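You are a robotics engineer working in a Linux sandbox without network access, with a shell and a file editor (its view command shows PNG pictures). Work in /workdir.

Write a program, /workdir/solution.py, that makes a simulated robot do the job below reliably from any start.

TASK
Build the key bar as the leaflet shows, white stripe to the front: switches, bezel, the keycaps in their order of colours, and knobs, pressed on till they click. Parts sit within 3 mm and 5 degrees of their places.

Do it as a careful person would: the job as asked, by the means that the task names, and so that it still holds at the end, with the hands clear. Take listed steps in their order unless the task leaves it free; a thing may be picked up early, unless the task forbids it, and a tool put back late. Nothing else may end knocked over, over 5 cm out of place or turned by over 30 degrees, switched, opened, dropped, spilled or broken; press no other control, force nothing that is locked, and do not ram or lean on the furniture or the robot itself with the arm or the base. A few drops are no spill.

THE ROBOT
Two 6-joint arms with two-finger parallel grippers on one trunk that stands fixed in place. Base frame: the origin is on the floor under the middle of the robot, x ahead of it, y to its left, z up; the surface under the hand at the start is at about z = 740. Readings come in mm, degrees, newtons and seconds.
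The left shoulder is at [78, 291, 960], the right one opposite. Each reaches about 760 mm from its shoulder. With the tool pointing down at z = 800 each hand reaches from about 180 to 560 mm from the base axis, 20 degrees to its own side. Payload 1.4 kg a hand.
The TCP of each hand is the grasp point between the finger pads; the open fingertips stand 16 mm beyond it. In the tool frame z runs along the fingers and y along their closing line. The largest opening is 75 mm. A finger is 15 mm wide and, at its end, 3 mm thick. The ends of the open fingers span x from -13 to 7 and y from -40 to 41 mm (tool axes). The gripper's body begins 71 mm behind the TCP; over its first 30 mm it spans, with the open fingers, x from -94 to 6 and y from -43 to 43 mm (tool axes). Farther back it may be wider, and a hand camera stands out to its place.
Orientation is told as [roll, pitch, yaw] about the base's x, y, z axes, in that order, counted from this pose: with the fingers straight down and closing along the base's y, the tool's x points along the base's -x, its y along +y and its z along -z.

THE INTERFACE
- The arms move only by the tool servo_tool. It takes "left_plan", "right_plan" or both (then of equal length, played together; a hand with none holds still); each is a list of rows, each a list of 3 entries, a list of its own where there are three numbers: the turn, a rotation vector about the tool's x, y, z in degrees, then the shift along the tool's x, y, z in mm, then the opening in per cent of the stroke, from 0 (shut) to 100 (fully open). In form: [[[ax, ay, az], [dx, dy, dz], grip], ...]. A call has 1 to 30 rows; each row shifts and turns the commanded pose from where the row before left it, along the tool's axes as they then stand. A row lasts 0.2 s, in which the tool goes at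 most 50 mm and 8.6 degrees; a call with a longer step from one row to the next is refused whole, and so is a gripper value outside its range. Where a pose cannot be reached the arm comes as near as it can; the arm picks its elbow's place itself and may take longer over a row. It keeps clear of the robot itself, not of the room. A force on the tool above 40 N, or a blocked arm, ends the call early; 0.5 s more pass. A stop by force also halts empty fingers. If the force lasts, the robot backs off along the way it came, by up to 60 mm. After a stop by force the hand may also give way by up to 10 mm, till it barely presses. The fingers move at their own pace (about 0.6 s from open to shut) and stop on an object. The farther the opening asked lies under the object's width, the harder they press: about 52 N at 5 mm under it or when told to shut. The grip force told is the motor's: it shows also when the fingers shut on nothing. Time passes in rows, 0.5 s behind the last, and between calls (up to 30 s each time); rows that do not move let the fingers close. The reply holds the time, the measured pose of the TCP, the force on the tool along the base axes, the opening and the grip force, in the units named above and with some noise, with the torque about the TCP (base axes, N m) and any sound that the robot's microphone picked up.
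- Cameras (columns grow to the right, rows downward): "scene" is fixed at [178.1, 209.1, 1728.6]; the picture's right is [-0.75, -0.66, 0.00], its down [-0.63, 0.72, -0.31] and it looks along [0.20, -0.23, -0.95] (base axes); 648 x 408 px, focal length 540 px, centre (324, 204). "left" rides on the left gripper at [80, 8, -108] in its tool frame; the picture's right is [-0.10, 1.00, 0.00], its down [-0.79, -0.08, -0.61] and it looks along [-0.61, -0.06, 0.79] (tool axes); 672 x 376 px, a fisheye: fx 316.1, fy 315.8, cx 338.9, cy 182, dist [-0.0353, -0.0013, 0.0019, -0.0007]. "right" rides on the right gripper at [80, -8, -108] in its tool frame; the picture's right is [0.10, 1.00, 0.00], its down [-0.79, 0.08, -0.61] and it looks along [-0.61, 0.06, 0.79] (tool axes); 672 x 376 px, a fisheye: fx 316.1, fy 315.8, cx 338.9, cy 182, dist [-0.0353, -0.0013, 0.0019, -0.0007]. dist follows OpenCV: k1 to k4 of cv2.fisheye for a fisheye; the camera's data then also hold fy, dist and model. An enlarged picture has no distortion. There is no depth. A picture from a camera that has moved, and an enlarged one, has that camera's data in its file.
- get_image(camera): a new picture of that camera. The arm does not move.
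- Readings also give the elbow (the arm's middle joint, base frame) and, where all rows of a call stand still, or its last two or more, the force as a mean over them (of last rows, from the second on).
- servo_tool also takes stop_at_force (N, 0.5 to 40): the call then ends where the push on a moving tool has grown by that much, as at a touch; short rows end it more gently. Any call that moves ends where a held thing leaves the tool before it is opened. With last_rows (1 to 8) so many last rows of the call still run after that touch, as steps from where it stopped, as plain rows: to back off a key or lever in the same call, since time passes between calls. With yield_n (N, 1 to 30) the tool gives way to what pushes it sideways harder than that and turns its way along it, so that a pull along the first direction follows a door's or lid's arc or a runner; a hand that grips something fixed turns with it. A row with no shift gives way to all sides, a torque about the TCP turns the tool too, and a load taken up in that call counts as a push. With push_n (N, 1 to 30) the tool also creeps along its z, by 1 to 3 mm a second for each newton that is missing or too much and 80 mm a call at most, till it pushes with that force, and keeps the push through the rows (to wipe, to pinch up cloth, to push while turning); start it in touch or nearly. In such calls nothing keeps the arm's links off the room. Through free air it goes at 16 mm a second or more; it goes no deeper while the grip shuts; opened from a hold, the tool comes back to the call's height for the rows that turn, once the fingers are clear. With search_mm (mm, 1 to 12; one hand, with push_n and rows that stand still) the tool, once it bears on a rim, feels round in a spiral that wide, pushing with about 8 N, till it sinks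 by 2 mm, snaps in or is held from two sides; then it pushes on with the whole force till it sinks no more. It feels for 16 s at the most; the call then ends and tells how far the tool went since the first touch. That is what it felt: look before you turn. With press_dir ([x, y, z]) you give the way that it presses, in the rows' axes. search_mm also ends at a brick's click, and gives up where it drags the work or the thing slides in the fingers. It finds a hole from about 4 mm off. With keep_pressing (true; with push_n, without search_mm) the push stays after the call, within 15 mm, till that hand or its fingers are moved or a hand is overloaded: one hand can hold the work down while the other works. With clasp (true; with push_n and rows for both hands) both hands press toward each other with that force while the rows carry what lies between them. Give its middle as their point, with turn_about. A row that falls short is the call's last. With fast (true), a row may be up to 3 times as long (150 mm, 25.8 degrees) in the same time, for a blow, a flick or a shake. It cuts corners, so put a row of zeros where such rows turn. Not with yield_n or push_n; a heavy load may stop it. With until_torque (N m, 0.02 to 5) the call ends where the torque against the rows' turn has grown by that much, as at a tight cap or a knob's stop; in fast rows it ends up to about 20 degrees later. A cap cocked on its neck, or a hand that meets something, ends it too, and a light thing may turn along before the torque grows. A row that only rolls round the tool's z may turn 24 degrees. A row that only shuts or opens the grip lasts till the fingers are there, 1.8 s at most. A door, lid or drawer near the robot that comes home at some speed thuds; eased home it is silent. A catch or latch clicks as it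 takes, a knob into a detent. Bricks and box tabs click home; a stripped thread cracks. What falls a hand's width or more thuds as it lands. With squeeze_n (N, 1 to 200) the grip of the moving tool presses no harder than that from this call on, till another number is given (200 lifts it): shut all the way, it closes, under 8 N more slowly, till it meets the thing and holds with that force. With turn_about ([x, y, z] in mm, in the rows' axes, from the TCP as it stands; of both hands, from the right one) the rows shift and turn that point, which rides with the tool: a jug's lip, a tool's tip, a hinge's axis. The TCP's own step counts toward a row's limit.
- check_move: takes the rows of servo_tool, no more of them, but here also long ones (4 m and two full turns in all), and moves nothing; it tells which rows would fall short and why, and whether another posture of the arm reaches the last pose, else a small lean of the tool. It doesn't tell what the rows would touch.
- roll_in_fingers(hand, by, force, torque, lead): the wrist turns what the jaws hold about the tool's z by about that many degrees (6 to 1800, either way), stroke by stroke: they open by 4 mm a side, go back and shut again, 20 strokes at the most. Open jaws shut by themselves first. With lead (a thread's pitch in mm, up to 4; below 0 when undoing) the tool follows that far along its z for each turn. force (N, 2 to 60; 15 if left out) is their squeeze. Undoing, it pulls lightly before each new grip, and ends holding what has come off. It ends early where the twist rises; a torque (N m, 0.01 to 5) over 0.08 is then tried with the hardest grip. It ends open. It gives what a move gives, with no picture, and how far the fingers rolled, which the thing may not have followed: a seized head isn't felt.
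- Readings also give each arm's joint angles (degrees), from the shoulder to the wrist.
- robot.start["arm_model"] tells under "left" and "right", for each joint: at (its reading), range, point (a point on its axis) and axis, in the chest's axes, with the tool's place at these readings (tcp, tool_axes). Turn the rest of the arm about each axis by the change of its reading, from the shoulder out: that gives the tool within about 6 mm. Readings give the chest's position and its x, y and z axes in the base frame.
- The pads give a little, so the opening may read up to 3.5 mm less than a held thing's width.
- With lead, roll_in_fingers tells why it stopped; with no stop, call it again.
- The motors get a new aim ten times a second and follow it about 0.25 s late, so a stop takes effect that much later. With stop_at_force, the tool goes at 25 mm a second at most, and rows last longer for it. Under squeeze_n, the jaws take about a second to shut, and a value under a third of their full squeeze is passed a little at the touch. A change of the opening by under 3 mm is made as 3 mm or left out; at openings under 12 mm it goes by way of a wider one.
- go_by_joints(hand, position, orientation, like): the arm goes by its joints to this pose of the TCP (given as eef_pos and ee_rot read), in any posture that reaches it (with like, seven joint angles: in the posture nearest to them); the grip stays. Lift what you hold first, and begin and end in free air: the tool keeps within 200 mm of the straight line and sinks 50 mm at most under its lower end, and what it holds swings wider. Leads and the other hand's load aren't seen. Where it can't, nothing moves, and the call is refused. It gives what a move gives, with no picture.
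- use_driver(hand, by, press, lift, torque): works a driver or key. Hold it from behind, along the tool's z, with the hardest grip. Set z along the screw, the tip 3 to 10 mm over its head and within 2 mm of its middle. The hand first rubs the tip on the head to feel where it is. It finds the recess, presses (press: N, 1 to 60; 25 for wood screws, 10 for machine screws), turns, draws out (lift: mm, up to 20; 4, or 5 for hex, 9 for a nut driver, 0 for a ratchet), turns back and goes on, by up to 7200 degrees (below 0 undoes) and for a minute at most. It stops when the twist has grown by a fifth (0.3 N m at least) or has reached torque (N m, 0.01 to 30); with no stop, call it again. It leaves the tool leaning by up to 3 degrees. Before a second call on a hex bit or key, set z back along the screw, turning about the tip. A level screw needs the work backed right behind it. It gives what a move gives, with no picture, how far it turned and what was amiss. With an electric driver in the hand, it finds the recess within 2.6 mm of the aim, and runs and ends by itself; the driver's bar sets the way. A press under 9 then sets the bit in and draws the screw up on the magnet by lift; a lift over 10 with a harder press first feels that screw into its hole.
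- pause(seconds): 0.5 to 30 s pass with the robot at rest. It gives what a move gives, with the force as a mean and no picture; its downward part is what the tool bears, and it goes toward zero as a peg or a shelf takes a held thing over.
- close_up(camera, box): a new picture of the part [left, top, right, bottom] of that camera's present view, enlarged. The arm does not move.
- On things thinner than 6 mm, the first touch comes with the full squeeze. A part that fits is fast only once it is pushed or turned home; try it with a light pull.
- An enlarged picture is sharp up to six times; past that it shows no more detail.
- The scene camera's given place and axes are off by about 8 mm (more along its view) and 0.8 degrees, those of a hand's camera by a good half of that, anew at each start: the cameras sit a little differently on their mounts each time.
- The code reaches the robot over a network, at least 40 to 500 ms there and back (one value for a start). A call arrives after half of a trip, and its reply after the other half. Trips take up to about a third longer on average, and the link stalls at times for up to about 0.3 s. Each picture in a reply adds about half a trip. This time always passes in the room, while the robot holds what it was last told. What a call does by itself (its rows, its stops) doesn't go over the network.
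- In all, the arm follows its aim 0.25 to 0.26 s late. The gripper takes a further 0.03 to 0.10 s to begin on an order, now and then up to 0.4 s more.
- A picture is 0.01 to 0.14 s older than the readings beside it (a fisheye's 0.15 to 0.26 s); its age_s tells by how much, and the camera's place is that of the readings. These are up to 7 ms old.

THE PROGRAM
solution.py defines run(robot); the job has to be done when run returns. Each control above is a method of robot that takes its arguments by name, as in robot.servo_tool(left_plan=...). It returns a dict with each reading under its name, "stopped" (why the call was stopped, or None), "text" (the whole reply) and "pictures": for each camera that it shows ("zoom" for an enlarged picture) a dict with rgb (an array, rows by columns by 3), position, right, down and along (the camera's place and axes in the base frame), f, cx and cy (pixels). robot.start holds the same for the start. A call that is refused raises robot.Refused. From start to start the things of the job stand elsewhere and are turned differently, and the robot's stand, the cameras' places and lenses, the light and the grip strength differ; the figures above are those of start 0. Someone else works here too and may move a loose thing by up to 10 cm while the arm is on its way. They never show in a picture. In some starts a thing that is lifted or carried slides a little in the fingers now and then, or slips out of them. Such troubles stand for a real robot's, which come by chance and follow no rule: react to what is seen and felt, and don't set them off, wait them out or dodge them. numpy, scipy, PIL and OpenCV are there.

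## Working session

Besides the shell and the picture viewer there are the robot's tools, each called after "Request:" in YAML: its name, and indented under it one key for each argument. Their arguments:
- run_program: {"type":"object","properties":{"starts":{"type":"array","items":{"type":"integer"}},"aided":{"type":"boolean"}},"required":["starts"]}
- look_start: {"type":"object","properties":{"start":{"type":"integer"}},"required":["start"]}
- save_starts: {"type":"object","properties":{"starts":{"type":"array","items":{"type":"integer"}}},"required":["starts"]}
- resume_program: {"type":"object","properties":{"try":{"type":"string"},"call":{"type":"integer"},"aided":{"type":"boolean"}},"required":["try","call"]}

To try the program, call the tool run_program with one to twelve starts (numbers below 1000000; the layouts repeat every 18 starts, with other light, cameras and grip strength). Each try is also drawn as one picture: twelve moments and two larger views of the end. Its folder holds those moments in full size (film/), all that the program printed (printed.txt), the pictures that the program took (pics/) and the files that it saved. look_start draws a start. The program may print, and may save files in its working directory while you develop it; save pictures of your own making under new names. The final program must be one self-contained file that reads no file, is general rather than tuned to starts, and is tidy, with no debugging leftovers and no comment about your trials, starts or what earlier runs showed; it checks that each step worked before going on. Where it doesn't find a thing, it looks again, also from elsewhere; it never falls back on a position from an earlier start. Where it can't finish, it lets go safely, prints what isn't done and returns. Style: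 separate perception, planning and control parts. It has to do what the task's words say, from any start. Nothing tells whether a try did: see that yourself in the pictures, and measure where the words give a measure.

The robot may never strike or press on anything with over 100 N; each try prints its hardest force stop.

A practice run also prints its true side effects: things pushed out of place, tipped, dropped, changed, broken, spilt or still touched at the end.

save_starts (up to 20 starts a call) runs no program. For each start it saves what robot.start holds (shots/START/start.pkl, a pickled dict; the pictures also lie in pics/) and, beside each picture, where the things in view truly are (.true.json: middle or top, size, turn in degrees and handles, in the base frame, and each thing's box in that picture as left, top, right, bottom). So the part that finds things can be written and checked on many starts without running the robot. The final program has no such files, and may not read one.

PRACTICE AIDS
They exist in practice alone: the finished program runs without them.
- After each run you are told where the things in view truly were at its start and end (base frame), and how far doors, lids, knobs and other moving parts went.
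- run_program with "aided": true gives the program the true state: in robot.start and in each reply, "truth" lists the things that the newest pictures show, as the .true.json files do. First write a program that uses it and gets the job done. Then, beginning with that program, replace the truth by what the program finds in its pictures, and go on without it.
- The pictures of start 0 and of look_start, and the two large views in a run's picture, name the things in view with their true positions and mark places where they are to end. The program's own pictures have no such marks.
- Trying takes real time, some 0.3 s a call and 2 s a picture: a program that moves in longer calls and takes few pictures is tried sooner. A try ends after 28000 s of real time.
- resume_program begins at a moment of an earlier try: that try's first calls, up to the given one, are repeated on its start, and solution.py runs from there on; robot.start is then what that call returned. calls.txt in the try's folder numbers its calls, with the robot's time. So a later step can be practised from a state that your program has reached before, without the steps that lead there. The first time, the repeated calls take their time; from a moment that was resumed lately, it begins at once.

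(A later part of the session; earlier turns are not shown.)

```bash
cd /workdir && cat src/g_planner.py
```

```text
# ======================================================================================
# Planning: where to work, and how to take each part there
# ======================================================================================

TILTS = (0, 10, 20, 30, 40, 48, 54, 57, 59, -10, -20, -30)
FINGER_PLAY = 13.0
PAD = np.array([point for point in lattice(np.arange(-30, 8), [0], np.arange(-10, 17))
                if point[0] >= -4 - (16 - point[2]) * 0.89])


def grip_pose(x, angle, tilt, heights):
    """The tool in a level frame: the fingertips end at the lower height, and what touches has its middle at x."""
    tilted = POINTING_DOWN @ turn(y=-tilt)
    pad = carry(tilted, PAD)
    rise = heights[0] - pad[:, 2].min()
    middle = pad[pad[:, 2] + rise < heights[1], 0].mean()
    return shift(x) @ turn(z=angle) @ shift(-middle, 0, rise) @ tilted


def level_poses(xs, ys, yaws):
    """Poses on the table for all these places and turns."""
    places = lattice(xs, ys, [TABLE])
    poses = np.tile([turn(z=yaw) for yaw in yaws], (len(places), 1, 1))
    poses[:, :3, 3] = np.repeat(places, len(yaws), 0)
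    return poses


def lying(shape, tip=(0, 0, 0)):
    """The shape tipped by that turn, with its middle over the origin and its lowest corner at the origin's height."""
    pose = turn(*tip) @ shift(*-shape.middle)
    return shift(z=-carry(pose, shape.corners)[:, 2].min()) @ pose


def spine_of(kind):
    """Points along the middle of a part, and how far it reaches from them."""
    return (lattice(np.linspace(-85, 85, 11), [0], [0]), 26.0) if kind.long else (np.zeros((1, 3)), 12.0)


@dataclass(eq=False)
class Grip:
    """One way to take a thing; `pose` is the tool's in the thing's level frame."""
    hand: object
    hold: Hold
    tilt: float
    pose: np.ndarray
    cost: float = 0.0

    @property
    def opening(self):
        return self.hold.width + FINGER_PLAY

    @property
    def final(self):
        return self.hold.final and abs(self.tilt) <= 20


@dataclass
class Move:
    """Take the thing with this grip and bring it to the goal; `last` tells whether that is its place."""
    cost: float
    grip: Grip
    goal: np.ndarray
    last: bool


class Planner:
    """Costs have no unit: setting a thing down to take it anew costs REGRIP, and what cannot be done is infinite."""

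    REGRIP, MOVE_CASE = 3.0, 8.0
    SPOTS = (np.arange(270, 640, 22), np.arange(-420, 440, 22))

    def __init__(self, hands, scene):
        self.hands, self.scene = hands, scene

    def obstacles(self, *without):
        """Two maps of heights: one that the gripper has to clear, and a roomier one that it should."""
        return [self.scene.heights(without, margin) for margin in (3, 8)]

    @staticmethod
    def reach_costs(hand, tools):
        room = hand.arm.room(tools)
        lifted = np.minimum(room, hand.arm.room(shift(z=30) @ tools))
        return np.where(room < 2, np.inf, 0.07 * np.maximum(25 - lifted, 0) + 0.3 * np.maximum(12 - room, 0))

    def stance_costs(self, grip, tools, obstacles):
        costs = self.reach_costs(grip.hand, tools)
        able = np.isfinite(costs)
        points = carry_each(tools[able], gripper_points(grip.opening))
        cells = cells_of(points)
        for heights, price in zip(obstacles, (np.inf, 1.5)):
            costs[able] += np.where((points[..., 2] > heights[cells] + 0.3).all(1), 0, price)
        return costs

    def all_grips(self, holds, tilts):
        return [Grip(hand, hold, tilt, grip_pose(hold.x, angle, tilt, hold.heights), abs(tilt) / 25 + 0.5 * (hold.x != 0))
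                for hold in holds for angle in hold.turns for tilt in tilts for hand in self.hands]

    def grips_for(self, thing):
        """The ways in which the thing can be taken where it lies, the best first."""
        obstacles, frame = self.obstacles(thing), thing.frame
        grips = self.all_grips(thing.holds, TILTS)
        for grip in grips:
            grip.cost += self.stance_costs(grip, (frame @ grip.pose)[None], obstacles)[0]
        return sorted((grip for grip in grips if np.isfinite(grip.cost)), key=lambda grip: grip.cost)

    def best_goal(self, kind, grip, place, obstacles):
        """The cost of the best way to hold a part in its place with the fingers across the bar, and its pose then."""
        turns = np.array([turn(z=angle) for angle in ([0] if kind is CASE else range(0, 360, kind.period))])
        askew = 1 - np.abs((turns @ grip.pose)[:, 1, 1])
        costs = self.stance_costs(grip, place @ turns @ grip.pose, obstacles) + np.where(askew < 0.2, 5 * askew, np.inf)
        return costs.min() + (grip.tilt / 11) ** 2, place @ turns[costs.argmin()]

    def passable(self, thing, move):
        """Whether the arm can swing the thing to the goal within its joints' limits and past the leaflet."""
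        arm, held = move.grip.hand.arm, inverse(thing.frame @ move.grip.pose) @ thing.pose
        cargo = carry(held, thing.shape.corners)
        tools = np.array(arm.route(thing.pose @ inverse(held), move.goal @ inverse(held), cargo))
        joints, points = arm.joints_for(tools), carry_each(tools, cargo)
        return (((joints > arm.limits[:, 0] - 2) & (joints < arm.limits[:, 1] + 2)).all()
                and (self.scene.fixtures[cells_of(points)] < np.maximum(points[..., 2] - 10, TRAVEL_HEIGHT - 20)).all())

    def direct_moves(self, thing, grips, place):
        obstacles, moves = self.obstacles(thing, self.scene.bar), []
        for grip in grips:
            if grip.final:
                cost, goal = self.best_goal(thing.kind, grip, place, obstacles)
                moves.append(Move(grip.cost + cost, grip, goal, True))
        return moves

    def free_spots(self, thing, place):
        """Level poses at which the thing has room on the mat, also with the case in the place it is to take."""
        spots = level_poses(*self.SPOTS, range(0, 360, 15))
        spine, radius = spine_of(thing.kind)
        room = self.scene.room_on_mat([thing], -5)
        if thing.kind is not CASE:
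            room = np.minimum(room, distances_to(footprint(carry(place, CASE.shape.corners))) - 10)
        spare = room[cells_of(carry_each(spots, spine))].min(1) - radius
        return spots[spare > 14], 0.04 * np.maximum(36 - spare[spare > 14], 0)

    def onward_costs(self, thing, poses, place, obstacles):
        """What it would cost to take the thing upright from each pose to its place."""
        costs, at_place = np.full(len(poses), np.inf), self.obstacles(thing, self.scene.bar)
        holds = [Hold(hold.x, QUARTERS if len(hold.turns) > 4 else hold.turns, hold.width, hold.heights)
                 for hold in thing.kind.holds if hold.final]
        for grip in self.all_grips(holds, (0, 15)):
            placing = self.best_goal(thing.kind, grip, place, at_place)[0]
            if np.isfinite(placing):
                costs = np.minimum(costs, grip.cost + placing + self.stance_costs(grip, poses @ grip.pose, obstacles))
        return costs

    @staticmethod
    def tips_for(thing, grip):
        """How the thing may be tipped when it is let go: a little, or onto its side if it lies on its head."""
        if thing.upright:
            return [grip.pose[:3, 1] * angle for angle in ((0, 15) if grip.tilt > 35 else (0,))]
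        angles = (0, 12, 24) if tilt_of(thing.pose) < 120 else thing.kind.tipped[0] + np.array([0, 15])
        return [(0, angle, 0) for angle in angles]

    def righting_costs(self, thing, spots, obstacles):
        """What it would cost to raise a tipped thing that lies as it does now, but at each of these spots."""
        costs = np.full(len(spots), 8 * self.REGRIP)
        for grip in self.all_grips(thing.holds, TILTS):
            points = carry(inverse(thing.pose) @ thing.frame @ grip.pose, gripper_points(grip.opening))
            tips = [norm(tip) % 90 for tip in self.tips_for(thing, grip)
                    if carry(lying(thing.shape, tip), points)[:, 2].min() > 0.5]
            if tips:
                costs = np.minimum(costs, grip.cost + min(tips) / 12
                                   + self.stance_costs(grip, spots @ grip.pose, obstacles))
        return costs

    def staging_moves(self, thing, grips, place, case):
        """Moves that set the thing down where it is better to take; a tipped one is raised if that can be done."""
        shape = thing.shape if thing.kind is CASE else thing.kind.shape
        obstacles, (spots, staging) = self.obstacles(thing), self.free_spots(thing, case)
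        staging += self.REGRIP + np.linalg.norm(spots[:, :2, 3] - thing.middle[:2], axis=1) / 300
        onward = np.minimum(self.onward_costs(thing, spots @ lying(shape), place, obstacles),
                            6 * self.REGRIP + np.linalg.norm(spots[:, :2, 3] - place[:2, 3], axis=1) / 30)
        unraised = None if thing.upright else 14 * self.REGRIP + self.righting_costs(thing, spots, obstacles)
        moves = []
        for grip in grips[:12 if thing.upright else None]:
            tool = inverse(thing.pose) @ thing.frame @ grip.pose
            ways = [(lying(shape, tip), onward + norm(tip) / 12) for tip in self.tips_for(thing, grip)]
            for pose, later in ways + ([] if thing.upright else [(inverse(thing.frame) @ thing.pose, unraised)]):
                goals = spots @ pose
                costs = grip.cost + staging + later + self.stance_costs(grip, goals @ tool, obstacles)
                moves += [Move(costs[index], grip, goals[index], False) for index in np.argsort(costs)[:8]]
        return moves

    def cheapest(self, thing, moves):
        ranked = sorted((move for move in moves if np.isfinite(move.cost)), key=lambda move: move.cost)
        return next((move for move in ranked if self.passable(thing, move)), None)

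    def move_for(self, thing, place, enough):
        """The next move that brings the thing to its place; a direct one is taken if it costs less than enough."""
        grips = self.grips_for(thing)
        moves = self.direct_moves(thing, grips, place)
        move = self.cheapest(thing, moves)
        if move is None or move.cost > enough:
            move = self.cheapest(thing, moves + self.staging_moves(thing, grips, place, self.scene.bar.pose))
        if move is None:
            raise Setback(f"no way was found to move the {thing.kind.name}")
        return move

    def move_aside(self, thing, case, grips=None):
        """A move that sets the thing down clear of that pose of the case."""
        seats = [seat.pose for seat in SEATS if seat.kind is thing.kind] or [shift()]
        move = self.cheapest(thing, self.staging_moves(thing, grips or self.grips_for(thing), case @ seats[0], case))
        if move is None:
            raise Setback(f"no place was found for the {thing.kind.name}")
        return move

    def handiest(self, kind, place):
        """The loose thing of this kind that is easiest to bring to the place."""
        things = [thing for thing in self.scene.loose if thing.kind is kind]
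        if not things:
            raise Setback(f"the next {kind.name} was not found")
        return min(things, key=lambda thing: min(
            (move.cost for move in self.direct_moves(thing, self.grips_for(thing), place)), default=np.inf))

    def stance_over(self, place, height):
        """A hand and its pose for the fingertips to stand that high over a place on the bar."""
        grips = self.all_grips([Hold(0, (0, 180), 0, (height, height + 1))], (0, 15))
        grip = min(grips, key=lambda grip: grip.cost + self.reach_costs(grip.hand, place @ grip.pose))
        return grip.hand, grip.pose

    def in_the_way(self, cases):
        """For each loose thing, which of these poses of the case it is in the way of."""
        spine, radius = spine_of(CASE)
        cells = cells_of(carry_each(cases, spine))
        return {thing: distances_to(footprint(thing.corners))[cells].min(1) < radius + 24 for thing in self.scene.loose}

    def fitting_costs(self, cases, seat):
        """What it would cost to fit the seat's part with the case in each of these poses."""
        takes = [grip for thing in self.scene.loose if thing.kind is seat.kind
                 for grip in self.grips_for(thing) if grip.final and grip.tilt == 0]
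        hold = seat.kind.holds[0]
        costs = [self.reach_costs(grip.hand, cases @ seat.pose @ grip.pose)
                 + min([take.cost for take in takes if take.hand is grip.hand] + [self.REGRIP])
                 for grip in self.all_grips([Hold(0, (0, 180), hold.width, hold.heights)], [0])]
        return np.min(costs, 0)

    def work_spot(self, seats):
        """Where the case should lie for these seats to be filled; None if it is best left where it is."""
        bar = self.scene.bar
        cases = level_poses(*(np.arange(line[0], line[-1], 10) for line in self.SPOTS), [STRIPE_TO_FRONT]) @ shift(z=CASE_HEIGHT)
        spine, radius = spine_of(CASE)
        spare = self.scene.room_on_mat(self.scene.things, 7)[cells_of(carry_each(cases, spine))].min(1) - radius
        moving = self.MOVE_CASE * (1 if len(seats) == len(SEATS) and not faces_front(bar.pose) else 3)
        costs = moving + np.where(spare < 16, np.inf, 0.1 * np.maximum(36 - spare, 0))
        for thing, blocked in self.in_the_way(cases).items():
            costs += np.where(blocked, self.REGRIP if thing.support == TABLE and not thing.kind.long else np.inf, 0)
        grips = self.all_grips(CASE.holds[:1], [0])
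        costs += np.min([self.reach_costs(grip.hand, cases @ grip.pose) for grip in grips], 0)
        cases = np.concatenate([cases, bar.pose[None]])
        costs = np.r_[costs, 0 if faces_front(bar.pose) else np.inf] + sum(self.fitting_costs(cases, seat) for seat in seats)
        log("work spot", P(cases[costs.argmin()]), costs.min().round(1), "stay", costs[-1].round(1))  #DEV
        if not np.isfinite(costs.min()):
            raise Setback("no place was found to work at")
        return cases[costs.argmin()] if costs.min() < costs[-1] else None


class Seeker:
    """Where to aim a part at its seat. Sight is a little off, and each landing that misses tells where not."""

    SPOTS = lattice(np.arange(-3, 3.1, 0.25), np.arange(-3, 3.1, 0.25))
    DOUBT, CAPTURE, SCATTER = (0.9, 0.6), 0.8, 0.5

    def __init__(self):
        self.odds = np.exp(-0.5 * np.sum((self.SPOTS / self.DOUBT) ** 2, axis=1))

    def missed_at(self, offset):
        self.odds *= 1 - 0.8 * np.exp(-(np.linalg.norm(self.SPOTS - offset, axis=1) / self.CAPTURE) ** 4)

    @property
    def aim(self):
        apart = np.linalg.norm(self.SPOTS[:, None] - self.SPOTS, axis=2)
        return self.SPOTS[np.argmax(np.exp(-0.5 * (apart / self.SCATTER) ** 2) @ self.odds)]


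def faces_front(case):
    return abs(wrapped(heading(case) - STRIPE_TO_FRONT)) < 4
```

```bash
cd /workdir && cat src/h_hand.py
```

```text
# ======================================================================================
# Control: one hand with its camera
# ======================================================================================

class Link:
    """The robot, its latest readings, and how often something was heard to snap home."""

    def __init__(self, robot):
        self.robot, self.readings, self.snaps = robot, robot.start, 0

    def call(self, name, **arguments):
        try:
            reply = getattr(self.robot, name)(**arguments)
        except self.robot.Refused as refusal:
            raise Setback(f"{name} was refused: {refusal}") from refusal
        self.readings = {**self.readings, **reply}
        sounds = " ".join(line for line in reply["text"].splitlines() if line.startswith("heard"))
        self.snaps += "snap" in sounds or "click" in sounds
        log_call(name, arguments, reply)  #DEV
        return reply


class Hand:
    """Poses and joint angles are the true ones as far as known: the readings plus the calibrated offsets."""

    STROKE = 75.0
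    DRAG = np.array([0.28, 0.7, 0.55, 0.5, 0.4, 0.5])
    SIDEWAYS = np.array([True, False, False, False, True, True])
    LOOSE = np.array([0, 0, 0, 0, 0.9, 0.7])
    RUN_UP = 24.0

    def __init__(self, link, side):
        start = link.robot.start
        self.link, self.side = link, side
        self.model, self.arm = Kinematics(start, side), Kinematics(start, side)
        self.offsets = np.zeros(6)
        self.command, self.opening, self.load = self.read_pose, self.STROKE, 0.0
        self.fisheye = Picture(start["pictures"][side])
        self.mount = inverse(self.read_pose) @ self.fisheye.pose
        self.trims = defaultdict(lambda: np.zeros(3))
        self.cargo = np.zeros((0, 3))

    def reading(self, name):
        return self.link.readings[f"{self.side}_{name}"]

    @property
    def read_pose(self):
        turned = Rotation.from_euler("xyz", self.reading("ee_rot"), degrees=True).as_matrix()
        return make_pose(self.reading("eef_pos"), turned) @ POINTING_DOWN

    @property
    def read_joints(self):
        return self.model.joints_for(self.read_pose)

    @property
    def joints(self):
        return self.read_joints + self.offsets

    @property
    def pose(self):
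        return self.arm.forward(self.joints)

    @property
    def width(self):
        return self.reading("gripper_width")

    @property
    def push(self):
        """How hard the tool bears down."""
        return self.reading("force")[2]

    @property
    def blockers(self):
        return [(gripper_shape(self.width), self.pose)]

    def look(self, point=None, size=None):
        """The camera's whole view, or an enlarged one of that size (mm) round the point."""
        self.fisheye.pose = self.pose @ self.mount
        if point is None:
            data = self.link.call("get_image", camera=self.side)["pictures"][self.side]
        else:
            half = np.clip(size * self.fisheye.scale_at(point) / 2, 30, 186)
            centre = np.clip(self.fisheye.project(point), half, self.fisheye.size - half)
            box = np.r_[centre - half, centre + half].round().astype(int).tolist()
            data = self.link.call("close_up", camera=self.side, box=box)["pictures"]["zoom"]
        return Picture(data, self.fisheye.pose)

    def align_camera(self):
        """Finds how the camera sits on the hand from its view of the open fingers; tells whether that worked."""
        tool = self.pose
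        fit = search_shape(self.look(tool[:3, 3], 125), gripper_shape(self.width), [tool],
                           prior_of((8, 8, 8), (0.5, 0.5, 0.5)), radius=10)
        log("camera", self.side, own_step(tool, fit.pose), round(fit.support, 2))  #DEV
        if fit.support > 0.6:
            self.mount = inverse(fit.pose) @ tool @ self.mount
        return fit.support > 0.6

    def bearing_up(self, joints, load):
        """How far the joints' aims have to lead for the arm to bear up that load at the cargo's middle."""
        return self.arm.yielding(joints, load * UP, self.cargo.sum(0) / max(len(self.cargo), 1))

    def rows_for(self, aims):
        """Rows that send the joints through these aims, one each unless the step is too long for that."""
        rows, command = [], self.command
        for aim in aims:
            leading = aim - self.offsets + self.bearing_up(aim, self.load)
            goal = self.model.forward(np.clip(leading, *(self.model.limits + (0.3, -0.3)).T))
            step = own_step(command, goal)
            for remaining in range(int(max(norm(step[:3]) / 45, norm(step[3:]) / 8)) + 1, 0, -1):
                step = own_step(command, goal) / remaining
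                rows.append([step[3:].tolist(), step[:3].tolist(), 100 * self.opening / self.STROKE])
                command = command @ make_pose(step[:3], step[3:])
        return rows

    def send(self, rows, **options):
        for first in range(0, len(rows), 30):
            plan = rows[first:first + 30]
            reply = self.link.call("servo_tool", **{f"{self.side}_plan": plan}, **options)
            if reply["stopped"] or "now the measured" in reply["text"]:
                self.command = self.read_pose
                lost = "left the tool" in reply["text"]
                raise (Setback if lost else Bump)(f"the {self.side} arm {reply['stopped']}")
            for turned, shifted, _ in plan:
                self.command = self.command @ make_pose(shifted, turned)

    def play(self, aims, **options):
        self.send(self.rows_for(aims), **options)

    def follow(self, poses, **options):
        """Goes through these poses, each joint leading by as much as its friction holds it back."""
        behind, lead, aims = self.joints, np.zeros(6), []
        for joints in self.arm.joints_for(poses):
            lead = np.clip(lead + joints - behind, -self.DRAG, self.DRAG)
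            aims.append(joints + lead)
            behind = joints
        self.play(aims + aims[-1:], **options)

    def set_opening(self, opening, **options):
        """Moves the fingers alone; the joints' aims are first set where the joints stand, so that they stay."""
        rows = self.rows_for([self.joints])
        self.opening = min(opening, self.STROKE)
        self.send(rows + [[[0, 0, 0], [0, 0, 0], 100 * self.opening / self.STROKE]], **options)

    def rise(self, height, pace=20.0, **options):
        """Straight up by that much, or as far as the arm reaches."""
        self.follow(self.arm.vertical(self.pose, height, pace), **options)

    def hoist(self, height):
        """Lifts the cargo; a heavy one's weight is corrected by how far the arm falls short."""
        top = shift(z=height) @ self.pose
        self.rise(height)
        short = top[2, 3] - self.pose[2, 3]
        log("   hoist short", round(short, 1))  #DEV
        if self.load and short > 10:
            per_newton = outer_step(self.pose, self.arm.forward(self.joints + self.bearing_up(self.joints, 1)))[2]
            self.load += min((short - 5) / per_newton, 2.5)
            self.rise(short)

    def travel(self, target):
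        """Goes to the target: up till the hand and its cargo clear all parts, across, and down."""
        self.follow(self.arm.route(self.pose, target, np.vstack([gripper_points(self.width), self.cargo])))

    def lower(self, target, to_touch, point=(0, 0, 16)):
        """Comes straight down on the target, and learns from how far that point of the tool misses.

        The way down is brisk, since slow joints stick and jump. The joints that act sideways are set
        before it, the wrist's only if they are well off; the base makes up for their rest.
        """
        now, spot = self.joints, carry(target, point)
        trim = self.trims[to_touch, round(tilt_of(target @ POINTING_DOWN) / 30), self.load > 0]
        outward = unit((spot - self.arm.base) * (1, 1, 0))
        axes = np.array([outward, np.cross(UP, outward), UP])
        aim = shift(*(trim @ axes)) @ target
        goal = self.arm.joints_for(aim)
        kept = np.where(np.abs(now - goal) < self.LOOSE, now - goal, 0)
        aside = (carry(self.arm.forward(goal + kept), point) - carry(aim, point)) @ axes[1]
        kept[0] = -self.arm.signs[0] * np.degrees(aside / ((spot - self.arm.base) @ outward))
        wanted = goal + kept - now
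        kick = self.SIDEWAYS * self.DRAG * np.sign(wanted) * (np.abs(wanted) > 0.04)
        way = [self.arm.joints_for(shift(z=height) @ aim) + kept for height in (self.RUN_UP, 16, 9, 4, 0)]
        lead = ~self.SIDEWAYS * self.DRAG * 0.7 * np.sign(way[-1] - way[0])
        ending = [self.arm.joints_for(shift(z=-4) @ aim) + kept + lead] if to_touch else [way[-1] + lead, way[-1]]
        self.play([now + way[0] - way[1] - lead, way[0] - lead + kick, way[0] - lead + kick]
                  + [joints + lead for joints in way] + ending)
        miss = axes @ (carry(self.pose, point) - spot)
        if to_touch:
            miss[2] = max(miss[2], 0) if self.push < 2.5 else -1.0 * (self.push > 9)
        trim[:] = np.clip(trim - 0.65 * np.clip(miss, -5, 5), -9, 9)
        log("      trim", miss, trim)  #DEV

    def press(self, forces, point=(0, 0, 16), depth=0.0):
        """Sinks by the depth and pushes straight down, ever harder; tells whether something snapped home."""
        snaps, force = self.link.snaps, 0.0
        if depth > 2.5:
            self.rise(-depth - 0.1, 4)
        joints = self.joints
        per_newton = self.arm.yielding(joints, -UP, point)
        try:
            for goal in forces:
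                if self.link.snaps == snaps:
                    self.play([joints + per_newton * push for push in (force / 2 + goal / 2, goal, goal)])
                    force = goal
        except Bump:
            force = 2.0
        self.play([joints + per_newton * push for push in (force / 2, 1.0)])
        return self.link.snaps > snaps
```

```bash
cd /workdir && cat src/i_job.py
```

```text
# ======================================================================================
# Control: looking over the table
# ======================================================================================

class Crew:
    """Both hands; one works while the other keeps out of the way."""

    # Stations: distance from the arm's base, swing inward, height, tilt outward, roll.
    PARK = (240, -15, 960, 0, 0)
    ROUNDS = ([(260, 15, 1000, 0, 0), (300, 38, 1000, 0, 30), (400, 32, 920, 10, -30),
               (380, 26, 1000, 10, 0), (460, 14, 1000, 20, 0), (300, 2, 1000, 0, 30)],
              [(380, 50, 1000, 10, 30), (460, 22, 1000, 20, 30), (520, 2, 930, 28, 0),
               (380, -4, 1000, 10, 30), (220, -10, 1000, 0, 30)])

    def __init__(self, link):
        self.hands = [Hand(link, side) for side in ("left", "right")]
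        self.afield, self.aligned, self.calibrated = set(self.hands), set(), False
        self.random = np.random.default_rng(0)

    def park(self, but=None):
        for hand in self.hands:
            if hand in self.afield and hand is not but:
                hand.travel(hand.arm.station(*self.PARK))
                self.afield.remove(hand)

    def take(self, hand):
        self.park(but=hand)
        self.afield.add(hand)
        return hand

    def align_cameras(self):
        for hand in self.hands:
            for station in [None] + self.ROUNDS[0]:
                if station and hand not in self.aligned:
                    self.take(hand).opening = hand.STROKE
                    hand.travel(hand.arm.station(*station))
                if hand not in self.aligned and hand.align_camera():
                    self.aligned.add(hand)

    def worth_a_look(self, hand, patch, wanted, views):
        """Whether the patch could be a wanted thing that has not been sighted often enough."""
        kind = patch.kinds[0]
        sighted = [sighting for view in views if view.hand is hand or self.calibrated for sighting in view.sightings
                   if sighting.thing.kind in patch.kinds and sighting.fit.support > 0.7
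                   and norm(sighting.thing.middle[:2] - patch.pose[:2, 3]) < 20]
        if kind is CASE:
            return len(sighted) < (3 if self.calibrated else 5) or sum(abs(found.stripe) for found in sighted) < 1.8
        return len(sighted) < (2 if self.calibrated or kind is SWITCH else 3) and bool(set(patch.kinds) & set(wanted))

    def observe(self, hand, fitted, views, thorough):
        """Takes a whole view, and recognises its patches in enlarged ones."""
        view = View(hand, hand.read_joints, hand.look(), gripper_shape(hand.width))
        shot("view", view.picture, (), (), True, tool=hand.pose, width=hand.width)  #DEV
        wanted, zooms = [CASE] + [seat.kind for seat in SEATS if seat not in fitted], []
        for patch in TopView(view.picture, hand.blockers).candidates(BEZEL not in wanted, thorough):
            if not self.worth_a_look(hand, patch, wanted, views):
                continue
            outline, long = carry(patch.pose, rectangle(*patch.size + 20, 0)), patch.kinds[0].long
            zoom = next((zoom for zoom in zooms if zoom.contains(zoom.project(outline)).all()), None)
            if zoom is None:
                zoom = hand.look(patch.pose[:3, 3], patch.size[0] + 60 if long else 130)
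                zooms += [] if long else [zoom]
            found = recognise(zoom, patch, bar_shape(fitted), hand.blockers)
            if found:
                thing, fit = found
                stripe = stripe_evidence(zoom, fit.pose, hand.blockers) if thing.kind is CASE else 0.0
                view.sightings.append(Sighting(thing, fit, inverse(hand.pose) @ fit.pose, stripe))
        return view

    def survey(self, fitted, former_bar):
        """Looks from station after station till the case and all loose parts are found."""
        self.align_cameras()
        views = []
        for stations in self.ROUNDS:
            for hand in sorted(self.hands, key=lambda hand: hand not in self.afield):
                self.take(hand).opening = 0
                for station in stations:
                    elsewhere = self.random.uniform(-1, 0.5, 5) * (30, 8, 20, 0, 15) * self.calibrated
                    hand.travel(hand.arm.station(*station + elsewhere))
                    views.append(self.observe(hand, fitted, views, stations is self.ROUNDS[-1]))
            if not self.calibrated:
                Calibration(self.hands, views).apply()
                self.calibrated = True
            scene = Scene(views, former_bar)
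            log_scene(scene); save_scene(scene, self.hands)  #DEV
            wanted = [seat.kind for seat in SEATS if seat not in fitted]
            if scene.bar and all([thing.kind for thing in scene.loose].count(kind) >= wanted.count(kind) for kind in wanted):
                break
        if scene.bar is None:
            raise Setback("the case and its stripe were not found")
        return scene


# ======================================================================================
# Control: handling one thing
# ======================================================================================

def locate(hand, scene, thing, point, radius, others=()):
    """Measures a thing that should lie within that radius of where it was last seen."""
    picture = hand.look(point, 230 if thing.kind.long else 56 + 2 * radius)
    near = [other for other in scene.things if other is not thing and norm(other.middle - point) < 160]
    blockers = hand.blockers + list(others) + [(other.shape, other.pose) for other in near]
    fit = find_again(picture, thing, blockers, radius)
    log("   located", thing.kind.name, outer_step(thing.pose, fit.pose), round(fit.support, 2), round(fit.length))  #DEV
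    shot("locate", picture, [(thing.shape, fit.pose)], blockers, fit.support < 0.7, guess=thing.pose, kind=thing.kind.name)  #DEV
    if not convincing(fit, thing.kind):
        raise Setback(f"the {thing.kind.name} is not where it was")
    thing.pose = fit.pose
    return picture


class Handling:
    """One thing in one hand, from taking it to letting it go; `held` is its pose in the tool's frame."""

    PUSHES = (8, 14, 20, 26, 31, 35)
    LANDINGS = 18

    def __init__(self, scene, thing, grip):
        self.scene, self.thing, self.grip = scene, thing, grip
        self.hand, self.kind = grip.hand, thing.kind
        self.held = self.expected = None
        self.farther = 0.0

    @property
    def pose(self):
        return self.hand.pose @ self.held

    @property
    def ray(self):
        """The line of sight to the held thing, in the tool's frame."""
        return unit(self.held[:3, 3] - self.hand.mount[:3, 3])

    def locate(self, radius):
        """Measures the loose thing round the place of the grip."""
        thing = self.thing
        return locate(self.hand, self.scene, thing, thing.middle + thing.frame[:3, 0] * self.grip.hold.x, radius)

    def reach(self):
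        """Brings the open fingers round the thing, guided by sight."""
        hand, thing, grip = self.hand, self.thing, self.grip
        hand.opening, planned = grip.opening, thing.frame @ grip.pose
        hand.travel(shift(z=32) @ planned)
        eye = self.locate(14).eye
        change = outer_step(planned, thing.frame @ grip.pose)
        if norm(change[:2]) > 11 or abs(change[5]) > 15 or hand.arm.room(thing.frame @ grip.pose) < -1:
            thing.pose = thing.resting_pose(eye)
            raise Replan(f"the {self.kind.name} cannot be taken as planned")
        for _ in range(8):
            hand.lower(thing.frame @ grip.pose, False)
            self.locate(3)
            miss = outer_step(thing.frame @ grip.pose, hand.pose)
            log("   pick miss", miss)  #DEV
            if norm(miss[:2]) < 2.3 and -1.0 < miss[2] < 1.5:
                return
        raise Setback(f"the fingers did not come round the {self.kind.name}")

    def lift(self):
        """Shuts the fingers, which squares the thing up between them, and lifts it."""
        hand, thing = self.hand, self.thing
        hand.set_opening(0, squeeze_n=45 if self.kind.long else 30)
        if abs(hand.width + 0.8 - self.grip.hold.width) > 2.3:
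            raise Replan(f"the fingers shut at {hand.width:.1f} mm, not on the {self.kind.name}")
        x, _, z, _, lean, _ = own_step(hand.pose, thing.frame @ self.grip.pose)
        thing.shape = thing.shape if self.kind is CASE else self.kind.shape
        self.expected = make_pose((x, 0, z), (0, lean, 0)) @ inverse(thing.frame @ self.grip.pose) @ thing.pose
        self.held, hand.cargo = self.expected, carry(self.expected, thing.shape.corners)
        hand.load = 3.3 if self.kind is CASE else 0.0
        hand.hoist(32)
        self.check_hold()

    def check_hold(self, others=()):
        """Measures how the thing sits in the fingers, and gives the picture."""
        hand = self.hand
        if hand.width < self.grip.hold.width - 4:
            raise Setback(f"the {self.kind.name} has slipped from the fingers")
        picture = hand.look(carry(hand.pose, (0, 0, 16)), 240 if self.kind.long else 70)
        fit, slid = find_in_hand(picture, self.thing.shape, hand.pose, self.expected, hand.blockers + list(others))
        log("   held", own_step(self.expected, inverse(hand.pose) @ fit.pose), round(fit.support, 2), round(fit.length), "SLID" * slid)  #DEV
        shot("held", picture, [(self.thing.shape, fit.pose)], hand.blockers, fit.support < 0.6 or slid, tool=hand.pose, held=self.expected, kind=self.kind.name)  #DEV
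        if fit.support < 0.3:
            raise Setback(f"the {self.kind.name} does not sit in the fingers as it should")
        self.held = inverse(hand.pose) @ fit.pose
        if slid:
            self.expected, self.farther = self.held, 0.0
        self.held = shift(*self.ray * self.farther) @ self.held
        return picture

    def let_go(self):
        hand = self.hand
        self.held, hand.cargo, hand.load = None, hand.cargo[:0], 0.0
        hand.set_opening(max(hand.width + 10, hand.opening))
        hand.rise(36)

    def land(self, goal):
        try:
            self.hand.lower(goal @ inverse(self.held), True, self.held[:3, 3])
        except Bump:
            self.hand.play([self.hand.joints])

    def set_down(self, goal):
        """Sets the thing down on the table and checks that it lies there."""
        hand, thing = self.hand, self.thing
        hand.travel(shift(z=30) @ goal @ inverse(self.held))
        self.check_hold()
        for allowed in (4, 4, 5, 6, 8, 10):
            self.land(goal)
            self.check_hold()
            miss = outer_step(goal, self.pose)
            log("   set down", miss, hand.push)  #DEV
            if norm(miss[:2]) < allowed and miss[2] < 0.6 * allowed + 1.6:
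                break
        else:
            raise Setback(f"the {self.kind.name} did not come down on the table")
        if hand.push < 3:
            hand.press([3 + hand.load], self.held[:3, 3])
        log("   touch down", outer_step(goal, self.pose), hand.push)  #DEV
        thing.pose, thing.support = self.pose, TABLE
        if tilt_of(goal) < 30:
            thing.pose = shift(*thing.middle[:2], TABLE) @ turn(z=heading(thing.frame)) @ lying(thing.shape)
        self.let_go()
        eye = self.locate(14).eye
        thing.pose = thing.resting_pose(eye)

    def sight(self, place):
        """How far the held part is beside and above its place on the bar."""
        bar = self.scene.bar
        picture = self.check_hold([(bar.shape, bar.pose)])
        blockers = self.hand.blockers + [(self.thing.shape, self.pose)]
        fit = fit_shape(picture, bar.shape, bar.pose, prior_of((1.2, 1.2, 0.6), (0.4, 0.4, 0.7)), blockers, 2.5)
        if fit.support > 0.5:
            bar.pose = fit.pose
        log("   bar", round(fit.support, 2), round(fit.length), "SIGHT", outer_step(place, inverse(bar.pose) @ self.pose), "F", self.hand.push)  #DEV
        shot("sight", picture, [(self.thing.shape, self.pose), (bar.shape, fit.pose)], self.hand.blockers)  #DEV
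        return miss_of(self.kind, place, inverse(bar.pose) @ self.pose)

    def feel_distance(self, place, height):
        """A picture hardly tells how far away a small part is; a part that rests at its perch does."""
        gap = height - self.kind.perch
        if not self.kind.long and -1 < gap < 2.5:
            step = np.clip(self.farther - 0.7 * gap / (self.hand.pose[:3, :3] @ self.ray)[2], -3, 4) - self.farther
            self.held, self.farther = shift(*self.ray * step) @ self.held, self.farther + step
            log("   farther", round(self.farther, 2))  #DEV
        return miss_of(self.kind, place, inverse(self.scene.bar.pose) @ self.pose)

    def fit_on(self, place):
        """Lands the part on its place in the bar's frame till it is in, and presses it; tells whether it snapped."""
        hand, kind, bar = self.hand, self.kind, self.scene.bar
        hand.travel(bar.pose @ shift(0, -58 * kind.long, 42) @ place @ inverse(self.held))
        locate(hand, self.scene, bar, carry(bar.pose, place[:3, 3]), 10, [(self.thing.shape, self.pose)])
        self.sight(place)
        snaps, seeker = hand.link.snaps, Seeker()
        for _ in range(self.LANDINGS):
            self.land(bar.pose @ shift(*seeker.aim, kind.entry - 2) @ place)
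            aside, height = self.feel_distance(place, self.sight(place)[1])
            entered = aside < 2.2 and height < kind.entry
            if entered and hand.link.snaps == snaps:
                hand.press(self.PUSHES[:1] if kind is BEZEL else self.PUSHES, self.held[:3, 3], height - kind.proud)
                height = self.sight(place)[1]
            if hand.link.snaps > snaps or entered and height < kind.proud + 1.2:
                self.let_go()
                return hand.link.snaps > snaps
            seeker.missed_at(outer_step(place, inverse(bar.pose) @ self.pose)[:2])
            log("   aim", seeker.aim)  #DEV
        raise Setback(f"the {kind.name} did not go on")


def miss_of(kind, place, pose):
    """How far a part at this pose is beside and above its place, at the worst."""
    points = lattice(SHAFTS if kind.long else [0], [0], [0])
    misses = carry(pose, points) - carry(place, points)
    return np.linalg.norm(misses[:, :2], axis=1).max(), misses[:, 2].max()


# ======================================================================================
# Control: the job
# ======================================================================================

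class Job:
    """Fills the seats in the leaflet's order; after a setback it looks over the table again."""

    SETBACKS_PER_STEP = 7

    def __init__(self, robot):
        self.crew = Crew(Link(robot))
        self.scene = self.planner = self.handling = None
        self.fitted, self.tried, self.in_doubt = [], set(), True

    @property
    def remaining(self):
        return [seat for seat in SEATS if seat not in self.fitted]

    def take(self, thing, grip):
        self.crew.take(grip.hand)
        log("TAKE", thing.kind.name, P(thing.pose), grip.hand.side, "x", grip.hold.x, "tilt", grip.tilt, "joints", grip.hand.arm.joints_for(thing.frame @ grip.pose))  #DEV
        self.handling = Handling(self.scene, thing, grip)
        self.handling.reach()
        self.handling.lift()
        return self.handling

    def fetch(self, thing, place):
        """Takes the thing in a grip that can put it in the place, if need be after setting it down elsewhere."""
        for enough in (Planner.REGRIP, 20, 20, 20, 20, np.inf):
            move = self.planner.move_for(thing, place, enough)
            log("PLAN", round(move.cost, 1), "last" if move.last else "stage", P(move.goal))  #DEV
            handling = self.take(thing, move.grip)
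            if move.last:
                return handling, move.goal
            handling.set_down(move.goal)
        raise Setback(f"the {thing.kind.name} could not be taken in the right way")

    def arrange_case(self):
        """Lays the case with its stripe to the front where the hands can work on it."""
        bar, spot = self.scene.bar, self.planner.work_spot(self.remaining)
        if spot is None:
            return
        for thing, blocked in self.planner.in_the_way(spot[None]).items():
            if blocked[0]:
                move = self.planner.move_aside(thing, spot)
                self.take(thing, move.grip).set_down(move.goal)
        handling, goal = self.fetch(bar, spot)
        handling.set_down(goal)
        if not faces_front(bar.pose) or norm(bar.pose[:2, 3] - spot[:2, 3]) > 12:
            raise Setback("the case does not lie as it should")

    def inspect(self, hand, seat):
        """How high over the seat its part lies; None if it is not there."""
        bar = self.scene.bar
        place = bar.pose @ seat.pose
        part = Thing(seat.kind, seat.kind.sunk or seat.kind.shape, place, bar.pose[2, 3])
        picture = hand.look(part.middle, 240 if seat.kind.long else 80)
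        rest = bar_shape([other for other in self.fitted if other is not seat])
        base = fit_shape(picture, rest, bar.pose, prior_of((2, 2, 1), (0.7, 0.7, 1)), hand.blockers + [(part.shape, place)], 2.5)
        case = base.pose if base.support > 0.5 else bar.pose
        fit = fit_shape(picture, part.shape, case @ seat.pose, prior_of((0.5, 0.5, 2), (1, 1, 2)), hand.blockers + [(rest, case)])
        aside, height = miss_of(seat.kind, seat.pose, inverse(case) @ fit.pose)
        log("   inspect", seat.kind.name, outer_step(seat.pose, inverse(case) @ fit.pose), round(fit.support, 2), round(fit.length), "bar", round(base.support, 2))  #DEV
        shot("inspect", picture, [(part.shape, fit.pose), (rest, base.pose)], hand.blockers)  #DEV
        return height if fit.support > 0.5 and aside < 2 else None

    def hover_over(self, seat):
        """Brings a hand with shut fingers over the seat; gives it, and its pose on top of the part."""
        bar = self.scene.bar
        place = seat.pose @ shift(68 * (seat.kind is BEZEL))
        hand, stance = self.planner.stance_over(bar.pose @ place, seat.kind.shape.corners[:, 2].max())
        self.crew.take(hand).opening = 0
        hand.travel(shift(z=36) @ bar.pose @ place @ stance)
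        locate(hand, self.scene, bar, carry(bar.pose, place[:3, 3]), 10)
        return hand, bar.pose @ place @ stance

    def push_home(self, seat):
        """Presses on the seat's part, if it is there, with shut fingers; tells whether it is home."""
        hand, tool = self.hover_over(seat)
        height = self.inspect(hand, seat)
        if height is None:
            return False
        snaps = hand.link.snaps
        hand.lower(shift(z=height) @ tool, True)
        if hand.link.snaps == snaps:
            hand.press(Handling.PUSHES)
        hand.rise(36)
        height = self.inspect(hand, seat)
        return height is not None and (hand.link.snaps > snaps or height < 2.8)

    def install(self, seat):
        """Puts a part on the seat; tells whether it is home."""
        bar = self.scene.bar
        thing = self.planner.handiest(seat.kind, bar.pose @ seat.pose)
        handling, goal = self.fetch(thing, bar.pose @ seat.pose)
        self.tried.add(seat)
        snapped = handling.fit_on(inverse(bar.pose) @ goal)
        self.scene.loose.remove(thing)
        height = self.inspect(handling.hand, seat)
        return height is not None and (snapped or seat.kind is BEZEL and height < 3.5)

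    def fill(self, seat):
        log("SEAT", SEATS.index(seat), seat.kind.name, self.crew.hands[0].link.readings["time_s"])  #DEV
        if not (seat in self.tried and self.push_home(seat) or self.install(seat) or self.push_home(seat)):
            raise Setback(f"the {seat.kind.name} is not on its seat")
        self.fitted.append(seat)
        self.scene.bar.shape = bar_shape(self.fitted)

    def check_bar(self):
        """Looks at the finished bar once more; a part that is not on its seat is to be fitted again."""
        for seat in SEATS[len(SOCKETS) + 1:]:
            if self.inspect(self.hover_over(seat)[0], seat) is None:
                self.fitted.remove(seat)
                raise Setback(f"the {seat.kind.name} is not on its seat")
        if not faces_front(self.scene.bar.pose):
            raise Setback("the bar has turned")

    def free_hands(self):
        """Sets down what is held, on a free spot or else right below, and lifts the hands clear."""
        handling, self.handling = self.handling, None
        if handling is None:
            return
        hand, thing = handling.hand, handling.thing
        if handling.held is not None and hand.width > 1.5:
            try:
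                hand.rise(30)
                thing.pose = handling.pose
                grip = Grip(hand, handling.grip.hold, handling.grip.tilt, inverse(thing.frame) @ hand.pose)
                handling.set_down(self.planner.move_aside(thing, self.scene.bar.pose, [grip]).goal)
            except Setback:
                if handling.held is not None:
                    with suppress(Bump):
                        hand.rise(TABLE - 3 - carry(hand.pose, hand.cargo)[:, 2].min(), 5, stop_at_force=8)
        handling.let_go()

    def look_over_table(self):
        """If the case is not found as it was last known, the part last tried may be on it after all."""
        former_bar = self.scene and self.scene.bar
        try:
            return self.crew.survey(self.fitted, former_bar)
        except Setback:
            if not self.tried - set(self.fitted):
                raise
            return self.crew.survey(list(self.tried), former_bar)

    def work(self):
        if self.in_doubt:
            self.scene = self.look_over_table()
            self.planner = Planner(self.crew.hands, self.scene)
        self.arrange_case()
        for seat in self.remaining:
            self.fill(seat)
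        self.check_bar()

    def carry_out(self):
        """Works till the bar is built or one step has failed too often; tells whether it is built."""
        setbacks = [0] * (len(SEATS) + 1)
        while max(setbacks) < self.SETBACKS_PER_STEP:
            try:
                self.work()
                return True
            except Setback as setback:
                print(f"Setback: {setback}.")
                log("SETBACK", setback)  #DEV
                setbacks[len(self.fitted)] += 1
                self.in_doubt = not isinstance(setback, Replan)
            with suppress(Setback):
                self.free_hands()
        return False


def run(robot):
    job = Job(robot)
    built = job.carry_out()
    with suppress(Setback):
        job.crew.park()
    if built:
        print("The key bar is built.")
    else:
        print("Not done:", ", ".join(seat.kind.name for seat in job.remaining) or "the last check of the bar")
```

```bash
cd /workdir && cat devhooks.py build.py ed.py; cat runs/037_start7/log.txt | cut -c1-170 | head -150
```

```text
import pickle as _pickle, time as _time
import numpy as np, cv2
np.set_printoptions(precision=2,suppress=True,linewidth=250)
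_log=None; _N=[0]; LOG_TO_STDOUT=False; SHOTS=True
def log(*a):
    global _log
    if LOG_TO_STDOUT: return print(*a)
    if _log is None: _log=open('log.txt','a')
    print(*a,file=_log,flush=True)
def draw(pic,items,bl=()):
    im=pic.rgb[...,::-1].copy()
    for shape,pose in items:
        e=visible_edges(pic,shape,pose,bl,most=250)
        if not len(e): continue
        for p in e.in_picture(pic,pose)[0]: cv2.circle(im,(int(p[0]*16-8),int(p[1]*16-8)),14,(255,0,255),-1,cv2.LINE_AA,4)
    return im
def keep(name,p,**k): _pickle.dump(dict(rgb=p.rgb,f=p.focal,c=p.centre,dist=p.distortion,pose=p.pose,**k),open(name+'.pkl','wb'))
def shot(tag,p,items=(),bl=(),full=False,**k):
    if not SHOTS: return
    _N[0]+=1; name=f'{_N[0]:03d}_{tag}'; log('   >',name)
    cv2.imwrite(name+'.jpg',draw(p,items,bl),[1,85])
    if full:
        if 'patch' in k: q=k['patch']; k['patch']=(q.pose,q.size,q.support,[c.name for c in q.kinds])
        keep(name,p,blockers=[(s.solids,T) for s,T in bl],poses=[T for _,T in items],**k)
def P(T): return f'{T[:3,3]} yaw {heading(T):.1f} tilt {tilt_of(T):.1f}'
def log_call(name,a,r):
    if name!='servo_tool': return
    side='left' if 'left_plan' in a else 'right'
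    extra=[l for l in r['text'].split('\n') if l and not l.startswith(('left_','right_','chest','time_s','left joints allow','right joints allow','stops so far'))]
    log(f"      {r['time_s']:.1f} {side[0]} n{len(a[side+'_plan'])}",np.array(r[side+'_eef_pos']),'F',np.array(r.get(side+'_mean force',r[side+'_force'])).round(0),'w',r[side+'_gripper_width'],extra or '')
def draw_scene(scene):
    h=scene.heights(); im=cv2.applyColorMap(np.clip((h-740)*5,0,255).astype(np.uint8),cv2.COLORMAP_JET); im[(h<741)&scene.ground]=230; im[(h<741)&~scene.ground]=120
    return im[::-1,::-1].copy()
def log_scene(scene):
    for t in scene.things: log('THING',t.kind.name,P(t.pose),t.support)
    if SHOTS:
        _N[0]+=1; cv2.imwrite(f'{_N[0]:03d}_scene.png',draw_scene(scene))
def save_scene(scene,hands):
    _N[0]+=1
    _pickle.dump(dict(things=[(t.kind.name,t.pose,t.support) for t in scene.things],fixtures=scene.fixtures.astype(np.float16),ground=scene.ground,cal=[(h.offsets,h.arm.footing) for h in hands]),open(f'{_N[0]:03d}_scene.pkl','wb'))
def save_calibration(c):
    _pickle.dump(dict(views=[(v.hand.side,v.read_joints) for v in c.views],marks=[(k.name,T) for k,T in c.marks.items()],rows=(c.view_index,c.mark_index,c.seen,c.weights)),open('calibration.pkl','wb'))
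try: Job.SETBACKS_PER_STEP=4
except NameError: pass
import sys,glob
text='\n\n'.join(open(f).read().strip('\n')+'\n' for f in sorted(glob.glob('/workdir/src/*.py')))
if 'final' in sys.argv: text=''.join(l for l in text.splitlines(True) if not l.rstrip().endswith('#DEV'))
else:
    text+='\n\n'+open('/workdir/devhooks.py').read()
    for a in sys.argv[1:]: text+='\n'+open(a).read()
open('/workdir/solution.py','w').write(text); compile(text,'solution.py','exec'); print(len(text.splitlines()),'lines')
def sub(path, old, new):
    path='/workdir/src/'+path; s=open(path).read()
    assert s.count(old)==1, (s.count(old), old[:80])
    open(path,'w').write(s.replace(old,new))
camera left [ 2.14 -0.89 -4.16  0.24 -0.16 -0.13] 0.78
camera right [-3.72 -2.72  0.42  0.3  -0.55 -0.33] 0.69
      2.0 r n4 [ 291.6 -361.2  959.8] F [ 2. -1.  0.] w 75.0 
      3.4 l n4 [309.3 231.7 998.4] F [-2.  0. -1.] w 0.0 
   > 001_view
   seen [565.56 313.59] 752.6 bezel -> bezel 0.8 608 1
   > 002_seen
   seen [532.02 -48.65] 740.0 yellow keycap -> yellow keycap 1.0 94 2
   > 003_seen
   seen [496.25  32.75] 740.0 red keycap -> red keycap 1.0 87 1
   > 004_seen
   seen [326.75  32.  ] 740.0 blue keycap -> blue keycap 1.0 90 1
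   > 005_seen
   seen [781.25 413.75] 740.0 blue keycap -> None 0.0 0 0
   > 006_seen
   seen [788.75 437.75] 740.0 green keycap -> None 0.0 0 0
   > 007_seen
   seen [579.13 -38.88] 740.0 orange keycap -> orange keycap 1.0 90 1
   > 008_seen
   seen [401.75 241.25] 740.0 switch -> switch 0.66 68 96
   > 009_seen
   seen [422.   308.75] 752.6 switch -> switch 0.98 123 1
   > 010_seen
   seen [432.88  31.62] 740.0 switch -> knob 0.86 135 1
   > 011_seen
   seen [456.5  266.75] 752.6 switch -> switch 0.9 131 1
   > 012_seen
   seen [461.75 304.25] 752.6 switch -> switch 0.97 125 1
   > 013_seen
   seen [466.25 340.25] 752.6 switch -> switch 0.96 118 1
   > 014_seen
      11.7 l n4 [294.2 113.1 997.1] F [ 0.  1. -1.] w 0.0 
   > 015_view
   seen [552.11 304.35] 752.6 bezel -> bezel 0.8 642 2
   > 016_seen
   seen [521.75 -50.5 ] 740.0 yellow keycap -> yellow keycap 1.0 90 2
   > 017_seen
   seen [317.6   28.55] 740.0 blue keycap -> blue keycap 1.0 79 2
   > 018_seen
   seen [758.63 431.58] 740.0 blue keycap -> blue keycap 0.68 52 15
   > 019_seen
   seen [763.25 455.  ] 740.0 green keycap -> green keycap 0.7 52 17
   > 020_seen
   seen [391.25 239.75] 740.0 switch -> switch 0.78 99 92
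   > 021_seen
   seen [416.   343.25] 752.6 switch -> switch 0.93 114 1
   > 022_seen
   seen [424.25  30.5 ] 740.0 switch -> knob 0.91 139 2
   > 023_seen
   seen [446.   266.75] 752.6 switch -> switch 0.93 112 2
   > 024_seen
   seen [450.5  302.75] 752.6 switch -> switch 0.92 112 2
   > 025_seen
   seen [454.25 338.75] 752.6 switch -> switch 0.93 111 2
   > 026_seen
   seen [ 460.25 -169.75] 740.0 switch -> white keycap 0.86 81 2
   > 027_seen
      20.9 l n10 [400.   88.9 920.6] F [-1. -0. -1.] w 0.0 
   > 028_view
   seen [521.9 -53.8] 740.0 yellow keycap -> yellow keycap 1.0 98 3
   > 029_seen
   seen [485.75  29.  ] 740.0 red keycap -> red keycap 1.0 83 2
   > 030_seen
   seen [316.7   25.85] 740.0 blue keycap -> blue keycap 1.0 81 2
   > 031_seen
   seen [534.79  16.31] 740.0 green keycap -> green keycap 1.0 97 2
   > 032_seen
   seen [571.25 -41.5 ] 740.0 orange keycap -> orange keycap 1.0 94 2
   > 033_seen
      24.5 l n7 [402.2 133.5 998.7] F [-0.  0. -1.] w 0.0 
   > 034_view
   seen [557.23 301.44] 752.6 bezel -> bezel 0.82 672 2
   > 035_seen
   seen [492.59  27.15] 740.0 red keycap -> red keycap 1.0 83 2
   > 036_seen
   seen [541.98  15.21] 740.0 green keycap -> green keycap 1.0 93 2
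   > 037_seen
   seen [579.05 -42.57] 740.0 orange keycap -> orange keycap 1.0 88 2
   > 038_seen
   seen [ 464.75 -175.75] 740.0 switch -> white keycap 0.84 73 2
   > 039_seen
      28.0 l n4 [508.4 189.6 999.6] F [-2.  0. -1.] w 0.0 
   > 040_view
   seen [545.75  10.25] 740.0 green keycap -> green keycap 1.0 86 2
   > 041_seen
      31.0 l n8 [ 359.3  290.3 1000.2] F [ 3. -1.  0.] w 0.0 
   > 042_view
   seen [404.75 245.  ] 740.0 switch -> switch 0.7 68 97
   > 043_seen
   seen [424.25 311.75] 752.6 switch -> switch 0.98 121 0
   > 044_seen
   seen [428.75 349.25] 752.6 switch -> switch 0.99 121 1
   > 045_seen
      35.7 l n4 [291.1 362.9 960.6] F [ 1.  0. -0.] w 0.0 
      37.5 r n6 [ 310.5 -232.   999.1] F [-1. -0. -1.] w 0.0 
   > 046_view
   seen [339.59 226.95] 740.0 case -> case 0.98 1054 2
   > 047_seen
   seen [504.8 -69.1] 740.0 yellow keycap -> yellow keycap 1.0 91 2
   > 048_seen
   seen [479.    9.5] 740.0 red keycap -> red keycap 1.0 90 2
   > 049_seen
   seen [318.5  27.5] 740.0 blue keycap -> blue keycap 1.0 84 2
   > 050_seen
   seen [523.25  -6.25] 740.0 green keycap -> green keycap 1.0 93 1
   > 051_seen
   seen [420.8  20.6] 740.0 switch -> knob 0.84 134 2
   > 052_seen
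      41.4 r n4 [ 294.3 -114.9 1000. ] F [-2. -1. -1.] w 0.0 
   > 053_view
   seen [335.98 226.24] 740.0 case -> case 0.99 1004 2
   > 054_seen
   seen [561.46 268.81] 752.6 bezel -> bezel 0.78 659 2
   > 055_seen
   seen [476.    11.75] 740.0 red keycap -> red keycap 1.0 93 2
   > 056_seen
   seen [314.3  26.9] 740.0 blue keycap -> blue keycap 1.0 80 2
   > 057_seen
   seen [407.   223.25] 740.0 switch -> switch 0.61 84 98
   > 058_seen
   seen [417.5   22.25] 740.0 switch -> knob 0.85 133 1
   > 059_seen
   seen [ 431.9  -172.45] 740.0 switch -> white keycap 0.89 78 2
   > 060_seen
      49.6 r n10 [400.7 -87.4 921.1] F [-0.  0.  1.] w 0.0 
   > 061_view
   seen [336.33 236.13] 740.0 case -> case 0.98 797 1
   > 062_seen
   seen [507.95 -58.9 ] 740.0 yellow keycap -> yellow keycap 1.0 90 2
   > 063_seen
   seen [483.88  19.62] 740.0 red keycap -> red keycap 1.0 87 1
   > 064_seen
   seen [317.3   37.85] 740.0 blue keycap -> blue keycap 1.0 93 1
   > 065_seen
   seen [527.   5.] 740.0 green keycap -> green keycap 1.0 100 0
   > 066_seen
   seen [555.5  -52.75] 740.0 orange keycap -> orange keycap 1.0 94 2
   > 067_seen
   seen [ 632.75 -109.  ] 740.0 switch -> knob 0.83 129 1
   > 068_seen
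      54.6 r n7 [ 400.8 -133.5  997.8] F [ 0. -0. -1.] w 0.0 
   > 069_view
   seen [341. 242.] 740.0 case -> case 0.99 971 1
   > 070_seen
   seen [573.78 281.47] 752.6 bezel -> bezel 0.82 748 1
   > 071_seen
   seen [508.72 -60.66] 740.0 yellow keycap -> yellow keycap 1.0 89 2
   > 072_seen
   seen [528.13   3.12] 740.0 green keycap -> green keycap 1.0 95 1
   > 073_seen
```

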